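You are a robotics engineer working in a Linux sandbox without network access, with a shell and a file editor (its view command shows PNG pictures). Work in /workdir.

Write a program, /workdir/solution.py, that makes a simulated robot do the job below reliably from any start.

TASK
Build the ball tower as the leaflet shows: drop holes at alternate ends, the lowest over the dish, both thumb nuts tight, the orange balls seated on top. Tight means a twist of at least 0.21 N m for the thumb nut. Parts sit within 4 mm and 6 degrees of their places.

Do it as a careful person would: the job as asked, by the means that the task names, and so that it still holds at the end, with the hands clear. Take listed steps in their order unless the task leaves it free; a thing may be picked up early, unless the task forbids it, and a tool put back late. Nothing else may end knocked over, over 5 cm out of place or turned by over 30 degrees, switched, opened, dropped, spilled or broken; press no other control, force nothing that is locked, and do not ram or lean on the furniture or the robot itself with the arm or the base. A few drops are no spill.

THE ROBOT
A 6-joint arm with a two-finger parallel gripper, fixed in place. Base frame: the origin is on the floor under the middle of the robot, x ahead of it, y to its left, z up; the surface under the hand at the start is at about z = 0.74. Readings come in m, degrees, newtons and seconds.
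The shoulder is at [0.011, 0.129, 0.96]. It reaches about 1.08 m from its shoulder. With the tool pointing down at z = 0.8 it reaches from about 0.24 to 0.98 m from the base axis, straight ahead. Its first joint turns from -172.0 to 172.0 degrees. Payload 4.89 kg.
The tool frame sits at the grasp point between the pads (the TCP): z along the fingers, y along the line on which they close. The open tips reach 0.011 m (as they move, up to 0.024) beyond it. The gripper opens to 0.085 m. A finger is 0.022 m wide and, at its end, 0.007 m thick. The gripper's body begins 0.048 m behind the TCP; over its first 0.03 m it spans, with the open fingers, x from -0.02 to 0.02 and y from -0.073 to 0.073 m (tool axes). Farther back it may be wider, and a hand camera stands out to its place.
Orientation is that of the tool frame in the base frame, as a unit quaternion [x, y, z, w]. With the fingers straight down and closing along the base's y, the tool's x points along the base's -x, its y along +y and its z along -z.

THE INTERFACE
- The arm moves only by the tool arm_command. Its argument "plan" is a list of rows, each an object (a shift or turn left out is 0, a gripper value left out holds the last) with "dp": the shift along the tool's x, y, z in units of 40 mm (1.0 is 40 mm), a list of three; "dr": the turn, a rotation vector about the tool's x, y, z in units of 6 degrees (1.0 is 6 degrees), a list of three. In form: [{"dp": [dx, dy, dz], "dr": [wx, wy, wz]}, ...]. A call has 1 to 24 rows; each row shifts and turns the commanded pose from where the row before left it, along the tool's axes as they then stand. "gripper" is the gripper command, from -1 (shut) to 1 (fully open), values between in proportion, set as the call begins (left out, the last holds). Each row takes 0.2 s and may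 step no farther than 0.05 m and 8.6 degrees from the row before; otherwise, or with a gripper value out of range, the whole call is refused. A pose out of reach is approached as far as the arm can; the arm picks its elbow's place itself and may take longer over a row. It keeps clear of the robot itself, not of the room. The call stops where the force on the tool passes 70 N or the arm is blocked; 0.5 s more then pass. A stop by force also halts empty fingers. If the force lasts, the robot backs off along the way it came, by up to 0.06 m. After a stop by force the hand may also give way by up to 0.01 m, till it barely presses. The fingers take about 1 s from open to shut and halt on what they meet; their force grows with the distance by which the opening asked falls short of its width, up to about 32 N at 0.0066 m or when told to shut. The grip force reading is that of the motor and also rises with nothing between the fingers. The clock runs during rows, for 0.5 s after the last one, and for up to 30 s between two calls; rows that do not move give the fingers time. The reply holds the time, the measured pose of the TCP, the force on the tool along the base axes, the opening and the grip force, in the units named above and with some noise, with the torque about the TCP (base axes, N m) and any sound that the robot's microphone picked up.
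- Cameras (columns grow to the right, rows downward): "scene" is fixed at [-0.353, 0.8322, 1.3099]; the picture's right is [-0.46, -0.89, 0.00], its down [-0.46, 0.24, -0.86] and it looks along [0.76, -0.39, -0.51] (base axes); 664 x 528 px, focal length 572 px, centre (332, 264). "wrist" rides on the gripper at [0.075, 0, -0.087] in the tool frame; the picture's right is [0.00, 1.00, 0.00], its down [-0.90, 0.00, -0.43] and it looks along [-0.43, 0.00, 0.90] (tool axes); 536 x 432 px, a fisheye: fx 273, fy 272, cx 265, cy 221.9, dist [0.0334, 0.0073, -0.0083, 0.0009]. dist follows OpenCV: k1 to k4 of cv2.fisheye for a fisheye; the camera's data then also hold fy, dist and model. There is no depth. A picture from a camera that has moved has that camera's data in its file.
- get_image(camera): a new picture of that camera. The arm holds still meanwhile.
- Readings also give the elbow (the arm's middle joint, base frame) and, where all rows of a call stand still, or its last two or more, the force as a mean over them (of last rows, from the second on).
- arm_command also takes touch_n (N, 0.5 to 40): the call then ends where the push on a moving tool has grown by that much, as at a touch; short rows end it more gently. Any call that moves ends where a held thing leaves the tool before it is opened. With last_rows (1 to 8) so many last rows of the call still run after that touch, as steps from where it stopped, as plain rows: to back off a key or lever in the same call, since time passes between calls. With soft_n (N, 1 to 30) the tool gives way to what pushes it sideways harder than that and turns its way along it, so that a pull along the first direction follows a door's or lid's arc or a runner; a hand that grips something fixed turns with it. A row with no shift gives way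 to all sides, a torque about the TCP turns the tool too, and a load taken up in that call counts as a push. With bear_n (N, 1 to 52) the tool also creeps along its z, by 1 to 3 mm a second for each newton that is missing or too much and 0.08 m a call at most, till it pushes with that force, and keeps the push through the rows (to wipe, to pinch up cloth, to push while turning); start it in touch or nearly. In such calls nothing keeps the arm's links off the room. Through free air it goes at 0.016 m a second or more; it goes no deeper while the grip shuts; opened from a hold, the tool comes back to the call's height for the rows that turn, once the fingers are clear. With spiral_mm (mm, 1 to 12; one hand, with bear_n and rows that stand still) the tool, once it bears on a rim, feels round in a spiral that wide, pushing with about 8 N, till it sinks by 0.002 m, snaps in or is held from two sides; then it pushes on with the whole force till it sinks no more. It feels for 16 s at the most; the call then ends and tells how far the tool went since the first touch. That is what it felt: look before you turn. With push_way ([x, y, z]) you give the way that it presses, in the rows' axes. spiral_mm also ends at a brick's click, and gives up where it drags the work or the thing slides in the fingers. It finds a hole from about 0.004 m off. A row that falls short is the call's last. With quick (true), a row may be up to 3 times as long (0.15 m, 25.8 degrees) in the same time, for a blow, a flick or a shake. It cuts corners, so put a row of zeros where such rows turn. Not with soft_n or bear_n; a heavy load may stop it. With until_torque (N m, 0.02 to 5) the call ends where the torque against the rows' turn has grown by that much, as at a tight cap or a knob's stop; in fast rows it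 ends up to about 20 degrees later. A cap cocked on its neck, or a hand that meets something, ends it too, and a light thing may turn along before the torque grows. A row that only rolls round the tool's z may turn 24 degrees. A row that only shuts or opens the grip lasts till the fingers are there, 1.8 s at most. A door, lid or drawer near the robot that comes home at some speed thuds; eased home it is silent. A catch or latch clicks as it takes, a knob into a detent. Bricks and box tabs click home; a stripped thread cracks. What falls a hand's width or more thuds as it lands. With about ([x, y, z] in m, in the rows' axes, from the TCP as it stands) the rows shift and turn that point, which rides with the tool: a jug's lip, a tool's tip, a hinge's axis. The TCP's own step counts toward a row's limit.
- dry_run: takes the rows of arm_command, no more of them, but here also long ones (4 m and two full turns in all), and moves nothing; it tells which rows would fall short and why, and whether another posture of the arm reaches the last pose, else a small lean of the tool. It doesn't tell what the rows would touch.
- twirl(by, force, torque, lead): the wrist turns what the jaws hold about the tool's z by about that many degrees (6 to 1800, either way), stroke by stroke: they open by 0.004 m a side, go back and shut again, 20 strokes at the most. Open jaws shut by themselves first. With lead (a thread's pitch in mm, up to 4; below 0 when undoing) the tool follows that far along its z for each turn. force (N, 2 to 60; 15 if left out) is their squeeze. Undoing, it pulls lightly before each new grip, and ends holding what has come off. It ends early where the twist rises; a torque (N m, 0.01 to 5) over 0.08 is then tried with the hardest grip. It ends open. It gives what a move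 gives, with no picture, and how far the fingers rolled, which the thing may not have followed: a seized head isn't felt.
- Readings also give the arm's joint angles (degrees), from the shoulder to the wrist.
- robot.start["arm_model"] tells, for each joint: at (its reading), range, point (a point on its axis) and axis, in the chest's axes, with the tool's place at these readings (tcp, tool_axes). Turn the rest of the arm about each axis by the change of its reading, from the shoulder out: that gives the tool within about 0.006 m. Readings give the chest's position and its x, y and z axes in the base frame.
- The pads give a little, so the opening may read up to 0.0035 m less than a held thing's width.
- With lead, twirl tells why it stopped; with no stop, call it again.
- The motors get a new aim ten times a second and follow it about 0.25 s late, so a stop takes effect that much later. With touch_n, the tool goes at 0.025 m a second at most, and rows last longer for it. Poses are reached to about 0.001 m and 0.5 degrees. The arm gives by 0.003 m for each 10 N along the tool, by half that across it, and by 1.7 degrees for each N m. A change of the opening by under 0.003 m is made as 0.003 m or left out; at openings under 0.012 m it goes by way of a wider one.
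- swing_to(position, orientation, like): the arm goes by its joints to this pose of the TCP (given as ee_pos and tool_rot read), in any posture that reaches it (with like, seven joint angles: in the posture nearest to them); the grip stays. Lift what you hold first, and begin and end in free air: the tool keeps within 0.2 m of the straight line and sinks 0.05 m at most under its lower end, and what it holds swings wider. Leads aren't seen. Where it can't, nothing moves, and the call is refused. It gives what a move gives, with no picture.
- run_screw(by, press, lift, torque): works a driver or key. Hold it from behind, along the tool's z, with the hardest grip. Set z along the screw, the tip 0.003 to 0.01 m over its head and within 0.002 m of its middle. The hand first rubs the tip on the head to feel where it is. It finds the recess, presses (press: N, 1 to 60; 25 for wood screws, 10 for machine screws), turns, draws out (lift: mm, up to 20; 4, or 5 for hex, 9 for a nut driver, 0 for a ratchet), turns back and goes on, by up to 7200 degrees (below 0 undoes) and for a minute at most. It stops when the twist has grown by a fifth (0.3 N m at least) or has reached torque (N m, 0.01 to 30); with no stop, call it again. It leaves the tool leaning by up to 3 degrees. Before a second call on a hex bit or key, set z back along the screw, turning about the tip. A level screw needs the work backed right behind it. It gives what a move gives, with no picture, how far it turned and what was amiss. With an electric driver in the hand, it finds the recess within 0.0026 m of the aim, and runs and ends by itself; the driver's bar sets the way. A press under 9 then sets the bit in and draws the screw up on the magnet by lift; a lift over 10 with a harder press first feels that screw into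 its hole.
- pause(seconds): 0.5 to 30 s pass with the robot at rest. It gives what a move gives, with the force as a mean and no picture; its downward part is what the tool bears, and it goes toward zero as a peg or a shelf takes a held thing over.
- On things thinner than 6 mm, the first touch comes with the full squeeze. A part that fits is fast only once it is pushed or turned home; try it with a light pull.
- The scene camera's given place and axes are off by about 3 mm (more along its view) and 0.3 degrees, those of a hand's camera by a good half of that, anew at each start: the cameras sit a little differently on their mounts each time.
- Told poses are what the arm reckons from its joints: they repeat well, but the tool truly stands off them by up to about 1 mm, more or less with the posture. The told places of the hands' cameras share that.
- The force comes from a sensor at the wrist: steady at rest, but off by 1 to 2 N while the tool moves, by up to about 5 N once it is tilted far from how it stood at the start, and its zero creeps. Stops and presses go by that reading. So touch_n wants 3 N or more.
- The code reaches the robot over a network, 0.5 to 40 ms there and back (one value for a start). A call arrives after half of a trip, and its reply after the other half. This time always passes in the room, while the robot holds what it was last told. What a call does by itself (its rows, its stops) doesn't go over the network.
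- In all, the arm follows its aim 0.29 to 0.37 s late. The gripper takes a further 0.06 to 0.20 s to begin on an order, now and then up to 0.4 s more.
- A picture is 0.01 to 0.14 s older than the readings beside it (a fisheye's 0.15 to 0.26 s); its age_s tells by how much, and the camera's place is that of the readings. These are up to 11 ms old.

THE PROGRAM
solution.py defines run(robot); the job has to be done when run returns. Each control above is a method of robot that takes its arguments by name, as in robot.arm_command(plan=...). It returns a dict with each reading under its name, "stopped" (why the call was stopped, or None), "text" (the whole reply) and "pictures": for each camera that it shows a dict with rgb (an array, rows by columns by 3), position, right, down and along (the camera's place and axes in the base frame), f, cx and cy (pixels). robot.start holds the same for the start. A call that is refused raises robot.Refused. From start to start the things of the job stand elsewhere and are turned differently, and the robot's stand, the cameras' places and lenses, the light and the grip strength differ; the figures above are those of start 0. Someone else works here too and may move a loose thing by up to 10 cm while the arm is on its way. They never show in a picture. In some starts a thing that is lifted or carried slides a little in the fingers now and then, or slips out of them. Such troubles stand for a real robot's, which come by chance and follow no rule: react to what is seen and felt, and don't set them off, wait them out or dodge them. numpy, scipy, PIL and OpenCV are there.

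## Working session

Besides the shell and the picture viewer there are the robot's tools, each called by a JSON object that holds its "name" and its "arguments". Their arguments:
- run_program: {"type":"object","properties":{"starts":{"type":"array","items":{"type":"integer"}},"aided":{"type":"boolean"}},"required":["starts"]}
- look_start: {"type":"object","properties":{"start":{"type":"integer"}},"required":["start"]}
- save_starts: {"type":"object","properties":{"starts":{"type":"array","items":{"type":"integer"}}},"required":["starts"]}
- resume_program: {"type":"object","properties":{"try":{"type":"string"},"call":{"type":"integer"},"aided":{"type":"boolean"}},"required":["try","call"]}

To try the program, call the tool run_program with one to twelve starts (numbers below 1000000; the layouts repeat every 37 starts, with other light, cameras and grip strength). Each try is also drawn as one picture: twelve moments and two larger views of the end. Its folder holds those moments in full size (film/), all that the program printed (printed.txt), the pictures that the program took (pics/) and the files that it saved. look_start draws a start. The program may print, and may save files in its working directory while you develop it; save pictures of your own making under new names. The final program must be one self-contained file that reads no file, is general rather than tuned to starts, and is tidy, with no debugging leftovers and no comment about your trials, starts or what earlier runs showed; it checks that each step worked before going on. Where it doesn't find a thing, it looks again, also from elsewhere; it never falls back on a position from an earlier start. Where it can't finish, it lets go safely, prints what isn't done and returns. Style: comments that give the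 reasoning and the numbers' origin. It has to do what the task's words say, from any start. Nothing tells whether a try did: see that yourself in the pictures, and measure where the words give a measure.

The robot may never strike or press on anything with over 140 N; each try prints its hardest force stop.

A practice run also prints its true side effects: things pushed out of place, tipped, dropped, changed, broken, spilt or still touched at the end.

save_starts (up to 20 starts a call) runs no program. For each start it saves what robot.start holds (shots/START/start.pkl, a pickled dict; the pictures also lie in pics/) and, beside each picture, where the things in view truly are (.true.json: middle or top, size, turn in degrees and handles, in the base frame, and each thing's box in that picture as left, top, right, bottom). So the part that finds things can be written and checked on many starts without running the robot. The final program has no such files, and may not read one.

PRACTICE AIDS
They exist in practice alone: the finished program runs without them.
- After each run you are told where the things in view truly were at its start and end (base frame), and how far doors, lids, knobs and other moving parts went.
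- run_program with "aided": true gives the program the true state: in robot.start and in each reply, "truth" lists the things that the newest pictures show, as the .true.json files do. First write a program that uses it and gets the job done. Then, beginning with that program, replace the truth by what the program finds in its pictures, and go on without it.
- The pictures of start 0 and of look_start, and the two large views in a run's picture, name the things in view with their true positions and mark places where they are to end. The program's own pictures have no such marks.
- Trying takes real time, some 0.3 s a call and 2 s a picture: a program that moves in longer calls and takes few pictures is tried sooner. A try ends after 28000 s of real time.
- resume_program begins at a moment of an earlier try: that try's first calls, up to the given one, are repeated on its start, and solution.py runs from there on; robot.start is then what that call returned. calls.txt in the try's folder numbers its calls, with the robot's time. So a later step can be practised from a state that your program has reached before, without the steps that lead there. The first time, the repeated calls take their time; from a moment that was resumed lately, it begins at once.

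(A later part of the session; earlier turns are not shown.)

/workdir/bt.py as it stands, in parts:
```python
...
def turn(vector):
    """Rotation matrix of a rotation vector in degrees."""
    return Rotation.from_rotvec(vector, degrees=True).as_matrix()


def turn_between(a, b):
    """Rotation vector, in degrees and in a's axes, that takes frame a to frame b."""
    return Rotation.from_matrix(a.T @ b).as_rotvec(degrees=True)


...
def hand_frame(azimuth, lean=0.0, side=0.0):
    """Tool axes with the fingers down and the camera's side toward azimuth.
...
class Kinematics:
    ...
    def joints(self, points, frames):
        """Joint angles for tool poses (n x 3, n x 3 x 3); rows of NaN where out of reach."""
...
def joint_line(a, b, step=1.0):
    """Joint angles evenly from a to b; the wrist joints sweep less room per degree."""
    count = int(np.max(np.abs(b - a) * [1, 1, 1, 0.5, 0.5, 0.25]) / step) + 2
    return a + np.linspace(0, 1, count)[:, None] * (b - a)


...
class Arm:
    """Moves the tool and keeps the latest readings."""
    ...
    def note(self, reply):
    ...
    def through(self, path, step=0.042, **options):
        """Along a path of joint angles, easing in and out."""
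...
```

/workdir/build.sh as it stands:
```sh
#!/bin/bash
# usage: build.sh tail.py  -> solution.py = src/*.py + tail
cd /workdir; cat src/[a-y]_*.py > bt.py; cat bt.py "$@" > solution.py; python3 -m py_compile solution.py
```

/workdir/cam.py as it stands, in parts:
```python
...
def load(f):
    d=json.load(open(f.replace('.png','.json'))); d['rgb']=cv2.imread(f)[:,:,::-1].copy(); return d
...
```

{"name": "run_program", "arguments": {"starts": [0,5,8,9,12,13,16,30], "aided": true}}

```text
start 0: the program ran to its end; ended at 83 s after 54 calls; force stops 0; side effects: none; picture: runs/008_start0/film.png
truly, at the start (base frame, m): tower base middle [0.527, 0.424, 0.851], turned -46.0 degrees; catch dish middle [0.351, 0.789, 0.748], turned 38.0 degrees; metal spacer middle [0.359, 0.61, 0.748], turned 124.0 degrees; metal spacer middle [0.269, 0.573, 0.76], turned -137.0 degrees; red tower ramp middle [0.54, 0.079, 0.747], turned -59.0 degrees; metal spacer middle [0.362, 0.368, 0.752], turned -95.0 degrees; metal spacer middle [0.614, 0.477, 0.752], turned -74.0 degrees; yellow tower ramp middle [0.788, 0.355, 0.747], turned -44.0 degrees; metal spacer middle [0.471, 0.599, 0.752], turned 177.0 degrees; metal spacer middle [0.259, 0.52, 0.76], turned 31.0 degrees; green tower ramp middle [0.682, 0.116, 0.747], turned 133.0 degrees; metal spacer middle [0.587, 0.535, 0.752], turned -3.0 degrees; metal spacer middle [0.448, 0.323, 0.752], turned 173.0 degrees; blue tower ramp middle [0.724, 0.226, 0.747], turned 129.0 degrees; top bar middle [0.837, 0.509, 0.754], turned -178.0 degrees; orange ball middle [0.16, 0.778, 0.749], turned 72.0 degrees
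truly, at the end (base frame, m): tower base middle [0.527, 0.424, 0.851], turned -46.0 degrees; catch dish middle [0.351, 0.789, 0.748], turned 38.0 degrees; metal spacer middle [0.359, 0.61, 0.748], turned 124.0 degrees; metal spacer middle [0.269, 0.573, 0.76], turned -137.0 degrees; red tower ramp middle [0.54, 0.079, 0.747], turned -59.0 degrees; metal spacer middle [0.362, 0.368, 0.752], turned -95.0 degrees; metal spacer middle [0.614, 0.477, 0.752], turned -74.0 degrees; yellow tower ramp middle [0.788, 0.355, 0.747], turned -44.0 degrees; metal spacer middle [0.471, 0.599, 0.752], turned 177.0 degrees; metal spacer middle [0.259, 0.52, 0.76], turned 31.0 degrees; green tower ramp middle [0.682, 0.116, 0.747], turned 133.0 degrees; metal spacer middle [0.587, 0.535, 0.752], turned -3.0 degrees; metal spacer middle [0.448, 0.323, 0.752], turned 173.0 degrees; blue tower ramp middle [0.724, 0.226, 0.747], turned 129.0 degrees; top bar middle [0.837, 0.509, 0.754], turned -178.0 degrees; orange ball middle [0.16, 0.778, 0.749], turned 72.0 degrees
{'name': 'metal spacer', 'centre': [0.259, 0.52, 0.76], 'size': [0.018, 0.018, 0.024], 'yaw': 31.0, 'tilt': 0, 'foot_top_z': [0.748, 0.772]}
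settle [ 0.3  0.5 -0.1] [-0.01  0.11  0.01]
settle [0.  0.  0.1] [-0.08 -0.47  0.01]
settle [-0.1  0.   0.1] [-0.03  0.34  0.01]

start 5: the program ran to its end; ended at 85 s after 55 calls; force stops 0; side effects: none; picture: runs/008_start5/film.png
truly, at the start (base frame, m): tower base middle [0.559, 0.226, 0.851], turned 25.0 degrees; catch dish middle [0.444, 0.715, 0.748], turned -44.0 degrees; metal spacer middle [0.562, 0.413, 0.752], turned -52.0 degrees; metal spacer middle [0.472, 0.474, 0.76], turned 155.0 degrees; red tower ramp middle [0.853, 0.138, 0.747], turned -39.0 degrees; metal spacer middle [0.635, 0.435, 0.752], turned 155.0 degrees; metal spacer middle [0.726, 0.312, 0.752], turned -114.0 degrees; yellow tower ramp middle [0.967, 0.434, 0.747], turned 127.0 degrees; metal spacer middle [0.477, 0.302, 0.752], turned -118.0 degrees; metal spacer middle [0.297, 0.514, 0.752], turned -140.0 degrees; green tower ramp middle [0.667, 0.051, 0.747], turned -146.0 degrees; metal spacer middle [0.339, 0.507, 0.748], turned 139.0 degrees; metal spacer middle [0.418, 0.262, 0.752], turned 167.0 degrees; blue tower ramp middle [0.866, 0.231, 0.747], turned -47.0 degrees; top bar middle [1.04, 0.199, 0.754], turned 149.0 degrees; orange ball middle [0.457, 0.374, 0.749], turned 74.0 degrees
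truly, at the end (base frame, m): tower base middle [0.559, 0.226, 0.851], turned 25.0 degrees; catch dish middle [0.444, 0.715, 0.748], turned -44.0 degrees; metal spacer middle [0.562, 0.413, 0.752], turned -52.0 degrees; metal spacer middle [0.472, 0.474, 0.76], turned 155.0 degrees; red tower ramp middle [0.853, 0.138, 0.747], turned -39.0 degrees; metal spacer middle [0.635, 0.435, 0.752], turned 155.0 degrees; metal spacer middle [0.726, 0.312, 0.752], turned -114.0 degrees; yellow tower ramp middle [0.967, 0.434, 0.747], turned 127.0 degrees; metal spacer middle [0.477, 0.302, 0.752], turned -118.0 degrees; metal spacer middle [0.297, 0.514, 0.752], turned -140.0 degrees; green tower ramp middle [0.667, 0.051, 0.747], turned -146.0 degrees; metal spacer middle [0.339, 0.507, 0.748], turned 139.0 degrees; metal spacer middle [0.418, 0.262, 0.752], turned 167.0 degrees; blue tower ramp middle [0.866, 0.231, 0.747], turned -47.0 degrees; top bar middle [1.04, 0.199, 0.754], turned 149.0 degrees; orange ball middle [0.457, 0.374, 0.749], turned 74.0 degrees
{'name': 'metal spacer', 'centre': [0.297, 0.514, 0.752], 'size': [0.018, 0.018, 0.024], 'yaw': -140.0, 'tilt': 0, 'foot_top_z': [0.74, 0.764]}
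settle [0.3 0.1 0. ] [-0.01  0.11  0.08]
settle [-0.7  0.2 -0.1] [ 0.25 -0.45  0.19]
settle [0.4 0.1 0. ] [-0.01  0.11  0.19]

start 8: the program ran to its end; ended at 81 s after 53 calls; force stops 0; side effects: none; picture: runs/008_start8/film.png
truly, at the start (base frame, m): tower base middle [0.624, 0.438, 0.851], turned -57.0 degrees; catch dish middle [0.514, 0.779, 0.748], turned -53.0 degrees; metal spacer middle [0.248, 0.612, 0.752], turned -16.0 degrees; metal spacer middle [0.498, 0.853, 0.752], turned 119.0 degrees; red tower ramp middle [0.892, 0.208, 0.747], turned 132.0 degrees; metal spacer middle [0.686, 0.572, 0.752], turned -73.0 degrees; metal spacer middle [0.447, 0.817, 0.752], turned -120.0 degrees; yellow tower ramp middle [0.955, 0.307, 0.747], turned 147.0 degrees; metal spacer middle [0.392, 0.421, 0.752], turned 67.0 degrees; metal spacer middle [0.633, 0.675, 0.752], turned -170.0 degrees; green tower ramp middle [0.816, 0.208, 0.747], turned 136.0 degrees; metal spacer middle [0.397, 0.725, 0.748], turned 47.0 degrees; metal spacer middle [0.542, 0.363, 0.752], turned -85.0 degrees; blue tower ramp middle [0.612, 0.182, 0.747], turned 162.0 degrees; top bar middle [0.988, 0.508, 0.754], turned -75.0 degrees; orange ball middle [0.227, 0.689, 0.749], turned -54.0 degrees
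truly, at the end (base frame, m): tower base middle [0.624, 0.438, 0.851], turned -57.0 degrees; catch dish middle [0.514, 0.779, 0.748], turned -53.0 degrees; metal spacer middle [0.248, 0.612, 0.752], turned -16.0 degrees; metal spacer middle [0.498, 0.853, 0.752], turned 119.0 degrees; red tower ramp middle [0.892, 0.208, 0.747], turned 132.0 degrees; metal spacer middle [0.686, 0.572, 0.752], turned -73.0 degrees; metal spacer middle [0.447, 0.817, 0.752], turned -120.0 degrees; yellow tower ramp middle [0.955, 0.307, 0.747], turned 147.0 degrees; metal spacer middle [0.392, 0.421, 0.752], turned 67.0 degrees; metal spacer middle [0.633, 0.675, 0.752], turned -170.0 degrees; green tower ramp middle [0.816, 0.208, 0.747], turned 136.0 degrees; metal spacer middle [0.397, 0.725, 0.748], turned 47.0 degrees; metal spacer middle [0.542, 0.363, 0.752], turned -85.0 degrees; blue tower ramp middle [0.612, 0.182, 0.747], turned 162.0 degrees; top bar middle [0.988, 0.508, 0.754], turned -75.0 degrees; orange ball middle [0.227, 0.689, 0.749], turned -54.0 degrees
{'name': 'metal spacer', 'centre': [0.248, 0.612, 0.752], 'size': [0.018, 0.018, 0.024], 'yaw': -16.0, 'tilt': 0, 'foot_top_z': [0.74, 0.764]}
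settle [0.2 0.2 0.1] [ 0.35 -0.08 -0.29]
settle [-0.8 -0.2  0. ] [-0.13  0.1   0.18]
settle [0.2 0.4 0. ] [-0.11 -0.01  0.18]

start 9: the program ran to its end; ended at 82 s after 54 calls; force stops 0; side effects: none; picture: runs/008_start9/film.png
truly, at the start (base frame, m): tower base middle [0.575, 0.378, 0.851], turned -141.0 degrees; catch dish middle [0.364, 0.847, 0.748], turned -79.0 degrees; metal spacer middle [0.516, 0.539, 0.752], turned -97.0 degrees; metal spacer middle [0.38, 0.431, 0.752], turned 7.0 degrees; red tower ramp middle [0.949, 0.536, 0.747], turned -51.0 degrees; metal spacer middle [0.479, 0.411, 0.752], turned -128.0 degrees; metal spacer middle [0.199, 0.765, 0.752], turned 177.0 degrees; yellow tower ramp middle [0.821, 0.302, 0.747], turned -54.0 degrees; metal spacer middle [0.284, 0.555, 0.748], turned -45.0 degrees; metal spacer middle [0.505, 0.486, 0.752], turned -51.0 degrees; green tower ramp middle [0.685, 0.117, 0.747], turned -149.0 degrees; metal spacer middle [0.256, 0.542, 0.752], turned -135.0 degrees; metal spacer middle [0.444, 0.488, 0.752], turned 81.0 degrees; blue tower ramp middle [0.606, 0.253, 0.747], turned -139.0 degrees; top bar middle [0.893, 0.444, 0.754], turned -47.0 degrees; orange ball middle [0.172, 0.656, 0.749], turned 10.0 degrees
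truly, at the end (base frame, m): tower base middle [0.575, 0.378, 0.851], turned -141.0 degrees; catch dish middle [0.364, 0.847, 0.748], turned -79.0 degrees; metal spacer middle [0.516, 0.539, 0.752], turned -97.0 degrees; metal spacer middle [0.38, 0.431, 0.752], turned 7.0 degrees; red tower ramp middle [0.949, 0.536, 0.747], turned -51.0 degrees; metal spacer middle [0.479, 0.411, 0.752], turned -128.0 degrees; metal spacer middle [0.199, 0.765, 0.752], turned 177.0 degrees; yellow tower ramp middle [0.821, 0.302, 0.747], turned -54.0 degrees; metal spacer middle [0.284, 0.555, 0.748], turned -45.0 degrees; metal spacer middle [0.505, 0.486, 0.752], turned -51.0 degrees; green tower ramp middle [0.685, 0.117, 0.747], turned -149.0 degrees; metal spacer middle [0.256, 0.542, 0.752], turned -135.0 degrees; metal spacer middle [0.444, 0.488, 0.752], turned 81.0 degrees; blue tower ramp middle [0.606, 0.253, 0.747], turned -139.0 degrees; top bar middle [0.893, 0.444, 0.754], turned -47.0 degrees; orange ball middle [0.172, 0.656, 0.749], turned 10.0 degrees
{'name': 'metal spacer', 'centre': [0.256, 0.542, 0.752], 'size': [0.018, 0.018, 0.024], 'yaw': -135.0, 'tilt': 0, 'foot_top_z': [0.74, 0.764]}
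settle [ 0.2 -0.3 -0.7] [ 0.22  0.13 -0.31]
settle [ 0.2 -0.1  0.1] [ 0.22  0.13 -0.31]
settle [-1.   0.4  0.4] [-0.33 -0.14  0.26]

start 12: the program ran to its end; ended at 83 s after 54 calls; force stops 0; side effects: none; picture: runs/008_start12/film.png
truly, at the start (base frame, m): tower base middle [0.77, 0.37, 0.851], turned -131.0 degrees; catch dish middle [0.473, 0.706, 0.748], turned 46.0 degrees; metal spacer middle [0.416, 0.748, 0.752], turned 100.0 degrees; metal spacer middle [0.235, 0.535, 0.752], turned -13.0 degrees; red tower ramp middle [0.792, 0.043, 0.747], turned 79.0 degrees; metal spacer middle [0.388, 0.294, 0.752], turned -163.0 degrees; metal spacer middle [0.331, 0.327, 0.752], turned 115.0 degrees; yellow tower ramp middle [0.94, 0.221, 0.747], turned -47.0 degrees; metal spacer middle [0.25, 0.591, 0.752], turned 3.0 degrees; metal spacer middle [0.359, 0.405, 0.752], turned -5.0 degrees; green tower ramp middle [0.644, 0.232, 0.747], turned -46.0 degrees; metal spacer middle [0.383, 0.624, 0.76], turned -21.0 degrees; metal spacer middle [0.552, 0.355, 0.752], turned -104.0 degrees; blue tower ramp middle [0.884, 0.193, 0.747], turned 137.0 degrees; top bar middle [1.007, 0.304, 0.754], turned -70.0 degrees; orange ball middle [0.356, 0.537, 0.755], turned 135.0 degrees
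truly, at the end (base frame, m): tower base middle [0.77, 0.37, 0.851], turned -131.0 degrees; catch dish middle [0.473, 0.706, 0.748], turned 46.0 degrees; metal spacer middle [0.416, 0.748, 0.752], turned 100.0 degrees; metal spacer middle [0.235, 0.535, 0.752], turned -13.0 degrees; red tower ramp middle [0.792, 0.043, 0.747], turned 79.0 degrees; metal spacer middle [0.388, 0.294, 0.752], turned -163.0 degrees; metal spacer middle [0.331, 0.327, 0.752], turned 115.0 degrees; yellow tower ramp middle [0.94, 0.221, 0.747], turned -47.0 degrees; metal spacer middle [0.25, 0.591, 0.752], turned 3.0 degrees; metal spacer middle [0.359, 0.405, 0.752], turned -5.0 degrees; green tower ramp middle [0.644, 0.232, 0.747], turned -46.0 degrees; metal spacer middle [0.383, 0.624, 0.76], turned -21.0 degrees; metal spacer middle [0.552, 0.355, 0.752], turned -104.0 degrees; blue tower ramp middle [0.884, 0.193, 0.747], turned 137.0 degrees; top bar middle [1.007, 0.304, 0.754], turned -70.0 degrees; orange ball middle [0.356, 0.537, 0.755], turned 135.0 degrees
{'name': 'metal spacer', 'centre': [0.331, 0.327, 0.752], 'size': [0.018, 0.018, 0.024], 'yaw': 115.0, 'tilt': 0, 'foot_top_z': [0.74, 0.764]}
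settle [ 0.2  0.3 -0.2] [-0.12 -0.1  -0.12]
settle [ 0.1  0.3 -0.1] [ 0.46 -0.04  0.35]
settle [-0.5 -0.4 -0.2] [-0.2   0.36 -0.12]

start 13: the program ran to its end; ended at 86 s after 55 calls; force stops 0; side effects: none; picture: runs/008_start13/film.png
truly, at the start (base frame, m): tower base middle [0.43, -0.424, 0.851], turned -134.0 degrees; catch dish middle [0.764, -0.307, 0.748], turned -71.0 degrees; metal spacer middle [0.571, -0.446, 0.752], turned -153.0 degrees; metal spacer middle [0.468, -0.267, 0.752], turned -37.0 degrees; red tower ramp middle [0.149, -0.481, 0.747], turned 69.0 degrees; metal spacer middle [0.804, -0.255, 0.752], turned -11.0 degrees; metal spacer middle [0.545, -0.504, 0.752], turned 109.0 degrees; yellow tower ramp middle [0.331, -0.743, 0.747], turned -134.0 degrees; metal spacer middle [0.534, -0.202, 0.752], turned -40.0 degrees; metal spacer middle [0.612, -0.489, 0.752], turned 4.0 degrees; green tower ramp middle [0.201, -0.614, 0.747], turned 59.0 degrees; metal spacer middle [0.422, -0.292, 0.752], turned -93.0 degrees; metal spacer middle [0.604, -0.682, 0.752], turned -138.0 degrees; blue tower ramp middle [0.252, -0.708, 0.747], turned 52.0 degrees; top bar middle [0.411, -0.806, 0.754], turned -129.0 degrees; orange ball middle [0.748, -0.149, 0.749], turned -42.0 degrees
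truly, at the end (base frame, m): tower base middle [0.43, -0.424, 0.851], turned -134.0 degrees; catch dish middle [0.764, -0.307, 0.748], turned -71.0 degrees; metal spacer middle [0.571, -0.446, 0.752], turned -153.0 degrees; metal spacer middle [0.468, -0.267, 0.752], turned -37.0 degrees; red tower ramp middle [0.149, -0.481, 0.747], turned 69.0 degrees; metal spacer middle [0.804, -0.255, 0.752], turned -11.0 degrees; metal spacer middle [0.545, -0.504, 0.752], turned 109.0 degrees; yellow tower ramp middle [0.331, -0.743, 0.747], turned -134.0 degrees; metal spacer middle [0.534, -0.202, 0.752], turned -40.0 degrees; metal spacer middle [0.612, -0.489, 0.752], turned 4.0 degrees; green tower ramp middle [0.201, -0.614, 0.747], turned 59.0 degrees; metal spacer middle [0.422, -0.292, 0.752], turned -93.0 degrees; metal spacer middle [0.604, -0.682, 0.752], turned -138.0 degrees; blue tower ramp middle [0.252, -0.708, 0.747], turned 52.0 degrees; top bar middle [0.411, -0.806, 0.754], turned -129.0 degrees; orange ball middle [0.748, -0.149, 0.749], turned -42.0 degrees
{'name': 'metal spacer', 'centre': [0.804, -0.255, 0.752], 'size': [0.018, 0.018, 0.024], 'yaw': -11.0, 'tilt': 0, 'foot_top_z': [0.74, 0.764]}
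settle [-0.5  0.1  0. ] [-0.02  0.16 -0.11]
settle [ 0.6 -0.3  0.2] [-0.2  -0.43  0.38]
settle [-0.2 -0.1 -0.1] [ 0.15  0.18 -0.2 ]

start 16: the program ran to its end; ended at 80 s after 52 calls; force stops 0; side effects: none; picture: runs/008_start16/film.png
truly, at the start (base frame, m): tower base middle [0.665, 0.513, 0.851], turned -132.0 degrees; catch dish middle [0.505, 0.833, 0.748], turned 20.0 degrees; metal spacer middle [0.556, 0.75, 0.752], turned 43.0 degrees; metal spacer middle [0.514, 0.461, 0.752], turned 136.0 degrees; red tower ramp middle [0.809, 0.297, 0.747], turned -35.0 degrees; metal spacer middle [0.304, 0.82, 0.752], turned 172.0 degrees; metal spacer middle [0.529, 0.531, 0.752], turned 51.0 degrees; yellow tower ramp middle [0.901, 0.406, 0.747], turned -45.0 degrees; metal spacer middle [0.442, 0.785, 0.748], turned -36.0 degrees; metal spacer middle [0.608, 0.597, 0.752], turned -47.0 degrees; green tower ramp middle [0.602, 0.179, 0.747], turned -25.0 degrees; metal spacer middle [0.648, 0.681, 0.752], turned 86.0 degrees; metal spacer middle [0.461, 0.398, 0.752], turned -114.0 degrees; blue tower ramp middle [0.916, 0.624, 0.747], turned 154.0 degrees; top bar middle [0.943, 0.453, 0.754], turned -51.0 degrees; orange ball middle [0.281, 0.566, 0.749], turned -18.0 degrees
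truly, at the end (base frame, m): tower base middle [0.665, 0.513, 0.851], turned -132.0 degrees; catch dish middle [0.505, 0.833, 0.748], turned 20.0 degrees; metal spacer middle [0.556, 0.75, 0.752], turned 43.0 degrees; metal spacer middle [0.514, 0.461, 0.752], turned 136.0 degrees; red tower ramp middle [0.809, 0.297, 0.747], turned -35.0 degrees; metal spacer middle [0.304, 0.82, 0.752], turned 172.0 degrees; metal spacer middle [0.529, 0.531, 0.752], turned 51.0 degrees; yellow tower ramp middle [0.901, 0.406, 0.747], turned -45.0 degrees; metal spacer middle [0.442, 0.785, 0.748], turned -36.0 degrees; metal spacer middle [0.608, 0.597, 0.752], turned -47.0 degrees; green tower ramp middle [0.602, 0.179, 0.747], turned -25.0 degrees; metal spacer middle [0.648, 0.681, 0.752], turned 86.0 degrees; metal spacer middle [0.461, 0.398, 0.752], turned -114.0 degrees; blue tower ramp middle [0.916, 0.624, 0.747], turned 154.0 degrees; top bar middle [0.943, 0.453, 0.754], turned -51.0 degrees; orange ball middle [0.281, 0.566, 0.749], turned -18.0 degrees
{'name': 'metal spacer', 'centre': [0.304, 0.82, 0.752], 'size': [0.018, 0.018, 0.024], 'yaw': 172.0, 'tilt': 0, 'foot_top_z': [0.74, 0.764]}
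settle [0.1 0.7 0.3] [-0.14  0.21 -0.24]
settle [ 0.  -0.4 -0.9] [-0.14  0.21 -0.24]
settle [-0.1 -0.2  0.4] [ 0.15 -0.33  0.22]

start 30: the program ran to its end; ended at 83 s after 54 calls; force stops 0; side effects: none; picture: runs/008_start30/film.png
truly, at the start (base frame, m): tower base middle [0.273, -0.494, 0.851], turned 82.0 degrees; catch dish middle [0.648, -0.473, 0.748], turned -28.0 degrees; metal spacer middle [0.699, -0.377, 0.752], turned 19.0 degrees; metal spacer middle [0.397, -0.647, 0.752], turned 62.0 degrees; red tower ramp middle [0.122, -0.804, 0.747], turned -140.0 degrees; metal spacer middle [0.267, -0.3, 0.752], turned -62.0 degrees; metal spacer middle [0.564, -0.449, 0.752], turned -121.0 degrees; yellow tower ramp middle [0.381, -0.971, 0.747], turned 38.0 degrees; metal spacer middle [0.339, -0.655, 0.752], turned -165.0 degrees; metal spacer middle [0.497, -0.519, 0.752], turned 44.0 degrees; green tower ramp middle [-0.07, -0.663, 0.747], turned 122.0 degrees; metal spacer middle [0.432, -0.676, 0.752], turned 53.0 degrees; metal spacer middle [0.791, -0.486, 0.752], turned 160.0 degrees; blue tower ramp middle [0.239, -0.773, 0.747], turned -135.0 degrees; top bar middle [0.304, -0.908, 0.754], turned 62.0 degrees; orange ball middle [0.653, -0.391, 0.749], turned 153.0 degrees
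truly, at the end (base frame, m): tower base middle [0.273, -0.494, 0.851], turned 82.0 degrees; catch dish middle [0.648, -0.473, 0.748], turned -28.0 degrees; metal spacer middle [0.699, -0.377, 0.752], turned 19.0 degrees; metal spacer middle [0.397, -0.647, 0.752], turned 62.0 degrees; red tower ramp middle [0.122, -0.804, 0.747], turned -140.0 degrees; metal spacer middle [0.267, -0.3, 0.752], turned -62.0 degrees; metal spacer middle [0.564, -0.449, 0.752], turned -121.0 degrees; yellow tower ramp middle [0.381, -0.971, 0.747], turned 38.0 degrees; metal spacer middle [0.339, -0.655, 0.752], turned -165.0 degrees; metal spacer middle [0.497, -0.519, 0.752], turned 44.0 degrees; green tower ramp middle [-0.07, -0.663, 0.747], turned 122.0 degrees; metal spacer middle [0.432, -0.676, 0.752], turned 53.0 degrees; metal spacer middle [0.791, -0.486, 0.752], turned 160.0 degrees; blue tower ramp middle [0.239, -0.773, 0.747], turned -135.0 degrees; top bar middle [0.304, -0.908, 0.754], turned 62.0 degrees; orange ball middle [0.653, -0.391, 0.749], turned 153.0 degrees
{'name': 'metal spacer', 'centre': [0.564, -0.449, 0.752], 'size': [0.018, 0.018, 0.024], 'yaw': -121.0, 'tilt': 0, 'foot_top_z': [0.74, 0.764]}
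settle [0.4 0.  0.6] [ 0.  0. -0.]
settle [-0.6  0.  -0.5] [ 0.  0. -0.]
settle [ 0.4 -0.1  0.6] [ 0.  0. -0.]
```

```bash
cd /workdir
cat > t/exp.py <<'E'

def run(robot):
    import pickle
    arm=Arm(robot); kin=arm.kin
    w=robot.start['pictures']['wrist']; C0=np.column_stack([w['right'],w['down'],w['along']])
    P=np.array([.5,.3,1.03]); F=hand_frame(134)
    arm.through(joint_line(arm.q,kin.joints(P,F)[0]),still=3)
    def cam():
        w=robot.get_image(camera='wrist')['pictures']['wrist']; return np.column_stack([w['right'],w['down'],w['along']])
    M=F.T@cam(); M=arm.frame.T@cam()
    q0=kin.joints(P,F)[0]; cp,cF=P.copy(),F.copy(); out=[]
    def step(dp,dr,still=1):
        nonlocal cp,cF
        arm.note(robot.arm_command(plan=[{'dp':list(np.array(dp)/40.),'dr':list(np.array(dr)/6.)}]+[{'dp':[0,0,0]}]*still))
        cp=cp+cF@np.array(dp)/1000; cF=cF@turn(dr); Fm=cam()@M.T
        out.append(np.r_[kin.joints(cp,cF)[0]-q0,kin.joints(arm.p,Fm)[0]-q0,F.T@(cp-P)*1000,F.T@(arm.p-P)*1000,turn_between(F,cF),turn_between(F,Fm)])
    for i in range(3): step([0,0,0],[0,0,0],8)
    for d in [.1]*8+[-.1]*10+[1,0,-1,0,.3,-.3]: step([0,0,0],[0,0,d])
    for d in [.2]*8+[-.2]*10+[2,0,-2,0]: step([d,0,0],[0,0,0])
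    for d in [2]*10+[-2]*6: step([0,0,d],[0,0,0])
    np.save('out.npy',out)
E
./build.sh t/exp.py
```

```text
(no output)
```

{"name": "run_program", "arguments": {"starts": [0], "aided": true}}

```text
start 0: the program ran to its end; ended at 76 s after 133 calls; force stops 0; side effects: none; picture: runs/009_start0/film.png
truly, at the start (base frame, m): tower base middle [0.527, 0.424, 0.851], turned -46.0 degrees; catch dish middle [0.351, 0.789, 0.748], turned 38.0 degrees; metal spacer middle [0.359, 0.61, 0.748], turned 124.0 degrees; metal spacer middle [0.269, 0.573, 0.76], turned -137.0 degrees; red tower ramp middle [0.54, 0.079, 0.747], turned -59.0 degrees; metal spacer middle [0.362, 0.368, 0.752], turned -95.0 degrees; metal spacer middle [0.614, 0.477, 0.752], turned -74.0 degrees; yellow tower ramp middle [0.788, 0.355, 0.747], turned -44.0 degrees; metal spacer middle [0.471, 0.599, 0.752], turned 177.0 degrees; metal spacer middle [0.259, 0.52, 0.76], turned 31.0 degrees; green tower ramp middle [0.682, 0.116, 0.747], turned 133.0 degrees; metal spacer middle [0.587, 0.535, 0.752], turned -3.0 degrees; metal spacer middle [0.448, 0.323, 0.752], turned 173.0 degrees; blue tower ramp middle [0.724, 0.226, 0.747], turned 129.0 degrees; top bar middle [0.837, 0.509, 0.754], turned -178.0 degrees; orange ball middle [0.16, 0.778, 0.749], turned 72.0 degrees
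truly, at the end (base frame, m): tower base middle [0.527, 0.424, 0.851], turned -46.0 degrees; catch dish middle [0.351, 0.789, 0.748], turned 38.0 degrees; metal spacer middle [0.359, 0.61, 0.748], turned 124.0 degrees; metal spacer middle [0.269, 0.573, 0.76], turned -137.0 degrees; red tower ramp middle [0.54, 0.079, 0.747], turned -59.0 degrees; metal spacer middle [0.362, 0.368, 0.752], turned -95.0 degrees; metal spacer middle [0.614, 0.477, 0.752], turned -74.0 degrees; yellow tower ramp middle [0.788, 0.355, 0.747], turned -44.0 degrees; metal spacer middle [0.471, 0.599, 0.752], turned 177.0 degrees; metal spacer middle [0.259, 0.52, 0.76], turned 31.0 degrees; green tower ramp middle [0.682, 0.116, 0.747], turned 133.0 degrees; metal spacer middle [0.587, 0.535, 0.752], turned -3.0 degrees; metal spacer middle [0.448, 0.323, 0.752], turned 173.0 degrees; blue tower ramp middle [0.724, 0.226, 0.747], turned 129.0 degrees; top bar middle [0.837, 0.509, 0.754], turned -178.0 degrees; orange ball middle [0.16, 0.778, 0.749], turned 72.0 degrees
```

```bash
cd /workdir; cat > plot.py <<'E'
import cv2,numpy as np
def plot(panels,out,cols=3,W=520,H=200):
    ims=[]
    for title,series in panels:
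        im=np.full((H,W,3),255,np.uint8); lo=min(np.nanmin(s) for s in series); hi=max(np.nanmax(s) for s in series); hi+=1e-9
        for s,c in zip(series,[(255,0,0),(0,0,255),(0,150,0),(0,0,0),(200,0,200)]):
            pts=np.c_[np.linspace(5,W-5,len(s)),H-8-(np.nan_to_num(s)-lo)/(hi-lo)*(H-28)].astype(np.int32)
            cv2.polylines(im,[pts],False,c,1,cv2.LINE_AA)
            for p in pts: cv2.circle(im,tuple(int(v) for v in p),1,c,-1)
        cv2.putText(im,'%s [%.2f..%.2f]'%(title,lo,hi),(5,13),0,0.45,(0,0,0)); cv2.rectangle(im,(0,0),(W-1,H-1),(200,200,200)); ims.append(im)
    while len(ims)%cols: ims.append(ims[0]*0)
    cv2.imwrite(out,np.vstack([np.hstack(ims[i:i+cols]) for i in range(0,len(ims),cols)]))
E
python3 - <<'E'
import glob,numpy as np
from plot import plot
o=np.load(sorted(glob.glob('runs/*start0/out.npy'))[-1])
plot([('q%d cmd,meas'%i,[o[:,i],o[:,6+i]]) for i in (0,3,4,5)]+[('qerr%d'%i,[o[:,6+i]-o[:,i]]) for i in (1,2)]+[('x',[o[:,12],o[:,15]]),('y',[o[:,13],o[:,16]]),('zerr',[o[:,17]-o[:,14]])],'v/a.png')
E
```

```text
(no output)
```

View /workdir/v/a.png

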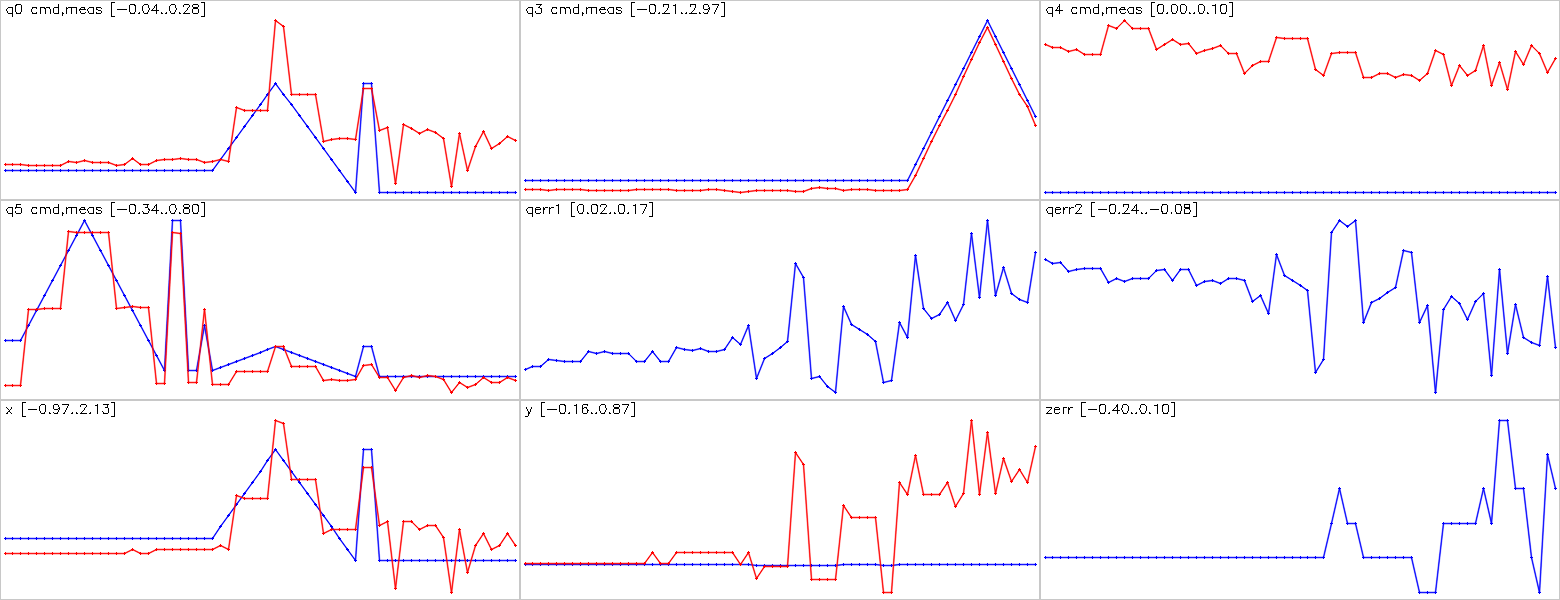

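```bash
cd /workdir; cat > t/exp.py <<'E'

def run(robot):
    arm=Arm(robot); kin=arm.kin
    w=robot.start['pictures']['wrist']
    P=np.array([.5,.3,1.03]); F=hand_frame(150)
    arm.through(joint_line(arm.q,kin.joints(P,F)[0]),still=3)
    def cam():
        w=robot.get_image(camera='wrist')['pictures']['wrist']; return np.column_stack([w['right'],w['down'],w['along']])
    M=arm.frame.T@cam()
    cp,cF=P.copy(),F.copy(); out=[]; rng=np.random.default_rng(0)
    def step(dp,dr,pic,n=1):
        nonlocal cp,cF
        arm.note(robot.arm_command(plan=[{'dp':list(np.array(dp)/40./n),'dr':list(np.array(dr)/6./n)}]*n+[{'dp':[0,0,0]}]*2))
        cp=cp+cF@np.array(dp)/1000; cF=cF@turn(dr); Fm=cam()@M.T if pic else arm.frame
        out.append(np.r_[(cp-P)*1000,(arm.p-P)*1000,turn_between(F,cF),turn_between(F,Fm)])
    for i in range(60): step(rng.uniform(-4,4,3),[0,0,0],0)
    for i in range(20): step([0,0,rng.uniform(-10,10)],[0,0,0],0)
    for i in range(25): step([0,0,0],[0,0,rng.uniform(-2,2)],1)
    for i in range(25): step([0,0,0],rng.uniform(-2,2,3),1)
    np.save('out.npy',out)
E
./build.sh t/exp.py
```

```text
(no output)
```

{"name": "run_program", "arguments": {"starts": [0], "aided": true}}

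```text
start 0: the program ran to its end; ended at 166 s after 182 calls; force stops 0; side effects: none; picture: runs/010_start0/film.png
truly, at the start (base frame, m): tower base middle [0.527, 0.424, 0.851], turned -46.0 degrees; catch dish middle [0.351, 0.789, 0.748], turned 38.0 degrees; metal spacer middle [0.359, 0.61, 0.748], turned 124.0 degrees; metal spacer middle [0.269, 0.573, 0.76], turned -137.0 degrees; red tower ramp middle [0.54, 0.079, 0.747], turned -59.0 degrees; metal spacer middle [0.362, 0.368, 0.752], turned -95.0 degrees; metal spacer middle [0.614, 0.477, 0.752], turned -74.0 degrees; yellow tower ramp middle [0.788, 0.355, 0.747], turned -44.0 degrees; metal spacer middle [0.471, 0.599, 0.752], turned 177.0 degrees; metal spacer middle [0.259, 0.52, 0.76], turned 31.0 degrees; green tower ramp middle [0.682, 0.116, 0.747], turned 133.0 degrees; metal spacer middle [0.587, 0.535, 0.752], turned -3.0 degrees; metal spacer middle [0.448, 0.323, 0.752], turned 173.0 degrees; blue tower ramp middle [0.724, 0.226, 0.747], turned 129.0 degrees; top bar middle [0.837, 0.509, 0.754], turned -178.0 degrees; orange ball middle [0.16, 0.778, 0.749], turned 72.0 degrees
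truly, at the end (base frame, m): tower base middle [0.527, 0.424, 0.851], turned -46.0 degrees; catch dish middle [0.351, 0.789, 0.748], turned 38.0 degrees; metal spacer middle [0.359, 0.61, 0.748], turned 124.0 degrees; metal spacer middle [0.269, 0.573, 0.76], turned -137.0 degrees; red tower ramp middle [0.54, 0.079, 0.747], turned -59.0 degrees; metal spacer middle [0.362, 0.368, 0.752], turned -95.0 degrees; metal spacer middle [0.614, 0.477, 0.752], turned -74.0 degrees; yellow tower ramp middle [0.788, 0.355, 0.747], turned -44.0 degrees; metal spacer middle [0.471, 0.599, 0.752], turned 177.0 degrees; metal spacer middle [0.259, 0.52, 0.76], turned 31.0 degrees; green tower ramp middle [0.682, 0.116, 0.747], turned 133.0 degrees; metal spacer middle [0.587, 0.535, 0.752], turned -3.0 degrees; metal spacer middle [0.448, 0.323, 0.752], turned 173.0 degrees; blue tower ramp middle [0.724, 0.226, 0.747], turned 129.0 degrees; top bar middle [0.837, 0.509, 0.754], turned -178.0 degrees; orange ball middle [0.16, 0.778, 0.749], turned 72.0 degrees
```

```bash
cd /workdir; python3 - <<'E'
import glob,numpy as np
from plot import plot
o=np.load(sorted(glob.glob('runs/*start0/out.npy'))[-1])
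e=o[:,3:6]-o[:,:3]; r=o[:,9:]-o[:,6:9]
plot([('pos err %d'%i,[e[:,i]]) for i in range(3)]+[('rot err %d'%i,[r[:,i]]) for i in range(3)]+[('meas mod1 %d'%i,[(o[:,3+i]+.25)%1]) for i in range(3)]+[('rot mod .5 %d'%i,[o[80:,9+i]%.5]) for i in range(3)],'v/a.png',H=150)
np.set_printoptions(precision=2,suppress=True)
print(np.c_[o[:8,:6],e[:8]]); print(np.c_[o[80:90,8],o[80:90,11]].T)
E
```

```text
[[-1.87 -1.05  3.67 -1.8  -0.9   3.8   0.07  0.15  0.13]
 [ 2.73 -0.81  0.37  2.6  -1.1   0.6  -0.13 -0.29  0.23]
 [ 2.91  1.21  0.02  2.7   1.2  -0.4  -0.21 -0.01 -0.42]
 [ 1.16  5.13  4.    1.3   5.2   3.9   0.14  0.07 -0.1 ]
 [-3.18  3.33  2.16 -3.3   3.4   2.4  -0.12  0.07  0.24]
 [ 0.52  4.55  1.83  0.4   4.7   2.4  -0.12  0.15  0.57]
 [ 1.6   3.21  5.6   1.6   3.1   6.2   0.   -0.11  0.6 ]
 [ 4.88  2.89  4.43  4.7   2.6   4.9  -0.18 -0.29  0.47]]
[[-0.72 -1.97 -1.28 -2.5  -2.19 -1.78  0.07 -1.64 -1.64 -0.67]
 [-0.7  -1.87 -1.39 -2.39 -2.39 -1.89  0.09 -1.63 -1.63 -0.64]]
```

View /workdir/v/a.png

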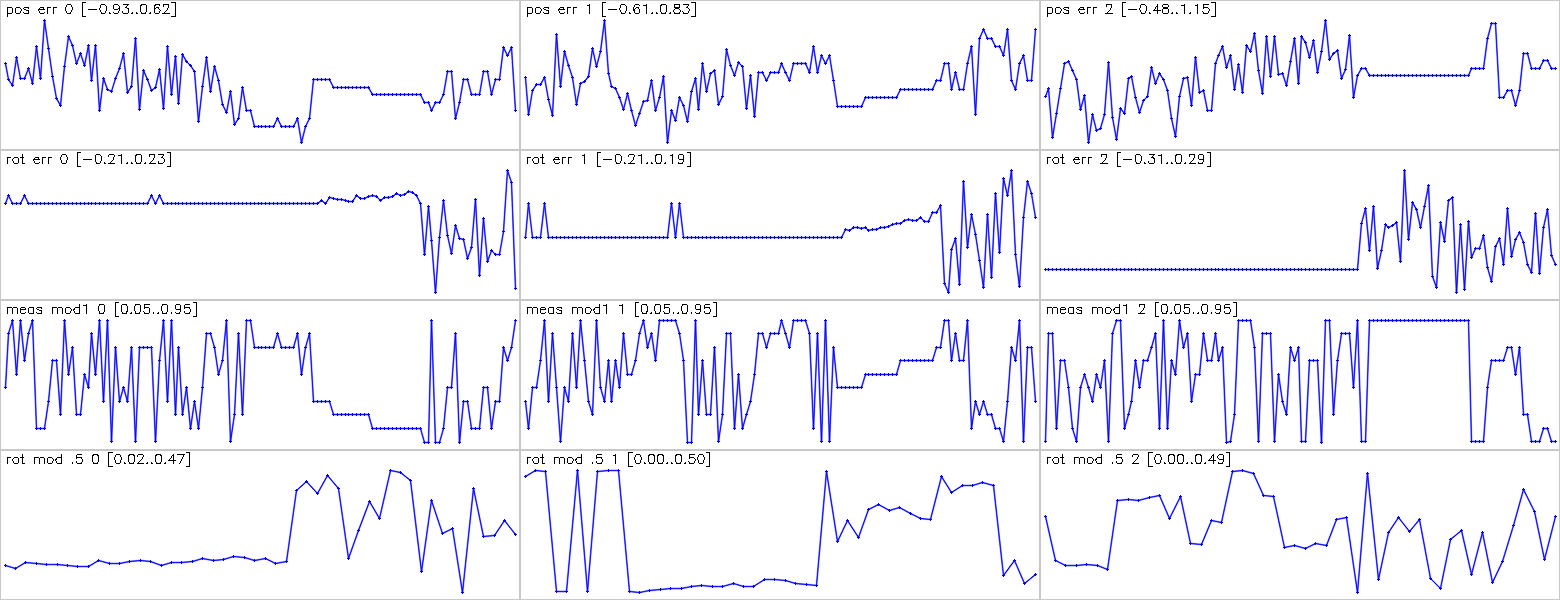

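```bash
cd /workdir; python3 - <<'E'
import glob,numpy as np
from bt import *
np.set_printoptions(precision=2,suppress=True,linewidth=200)
o=np.load(sorted(glob.glob('runs/*start0/out.npy'))[-1]); F=hand_frame(150)
d=np.diff(o[:80,3:6],axis=0); c=np.diff(o[:80,:3],axis=0)
print('tool',np.sort(np.abs((d@F)[:59,:2]).ravel()))
print('z',np.sort(np.abs(d[:,2])))
print('roll',np.sort(np.abs(np.diff(o[79:105,11]))))
print('xy rot',np.sort(np.abs(np.diff(o[104:,9:12],axis=0)).ravel()))
E
```

```text
tool [0.   0.   0.02 0.05 0.09 0.1  0.12 0.12 0.12 0.12 0.14 0.15 0.15 0.16 0.19 0.23 0.28 0.4  0.44 0.66 0.75 0.77 0.79 0.86 0.89 0.89 0.89 0.92 0.96 0.97 0.99 1.   1.01 1.05 1.06 1.06 1.07 1.07 1.12
 1.13 1.13 1.15 1.19 1.22 1.24 1.29 1.34 1.38 1.69 1.8  1.82 1.84 1.87 1.87 1.91 1.93 1.97 2.   2.01 2.02 2.03 2.03 2.04 2.04 2.09 2.17 2.2  2.35 2.55 2.71 2.76 2.76 2.82 2.82 2.89 2.89 2.91 2.92
 2.93 2.95 2.98 3.07 3.08 3.08 3.11 3.12 3.16 3.17 3.21 3.25 3.27 3.28 3.33 3.33 3.35 3.37 3.41 3.46 3.53 3.55 3.59 3.61 3.63 3.79 3.81 3.83 3.84 3.86 3.86 3.86 3.89 3.9  3.91 3.93 3.96 3.97 4.02
 4.26]
z [ 0.   0.1  0.1  0.2  0.2  0.7  0.8  0.8  0.8  0.9  0.9  0.9  0.9  0.9  1.   1.   1.   1.   1.1  1.2  1.3  1.5  1.5  1.6  1.6  1.7  1.8  1.8  1.8  1.9  1.9  1.9  2.   2.   2.   2.   2.   2.3  2.4
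  2.5  2.7  2.8  2.8  3.   3.   3.   3.   3.   3.1  3.1  3.1  3.2  3.2  3.2  3.2  3.2  3.5  3.5  3.7  3.7  3.8  3.8  3.8  3.8  4.   4.1  4.3  4.9  4.9  5.   6.4  7.2  7.3  7.5  8.3  8.4  9.6 10.
 10.4]
roll [0.   0.01 0.01 0.01 0.48 0.49 0.5  0.51 0.99 1.   1.01 1.01 1.09 1.18 1.2  1.49 1.5  1.59 1.6  1.69 1.71 1.73 1.98 1.98 2.09]
xy rot [0.   0.   0.01 0.01 0.01 0.04 0.04 0.06 0.06 0.07 0.09 0.32 0.36 0.39 0.39 0.41 0.44 0.45 0.47 0.47 0.48 0.49 0.5  0.51 0.51 0.52 0.52 0.54 0.64 0.66 0.73 0.8  0.81 0.82 0.88 0.94 1.01 1.01 1.01
 1.01 1.02 1.04 1.05 1.05 1.17 1.18 1.21 1.24 1.26 1.37 1.38 1.4  1.43 1.43 1.45 1.47 1.48 1.48 1.49 1.5  1.53 1.56 1.59 1.59 1.67 1.69 1.71 1.74 1.76 1.8  1.82 1.92 2.01 2.02 2.1 ]
```

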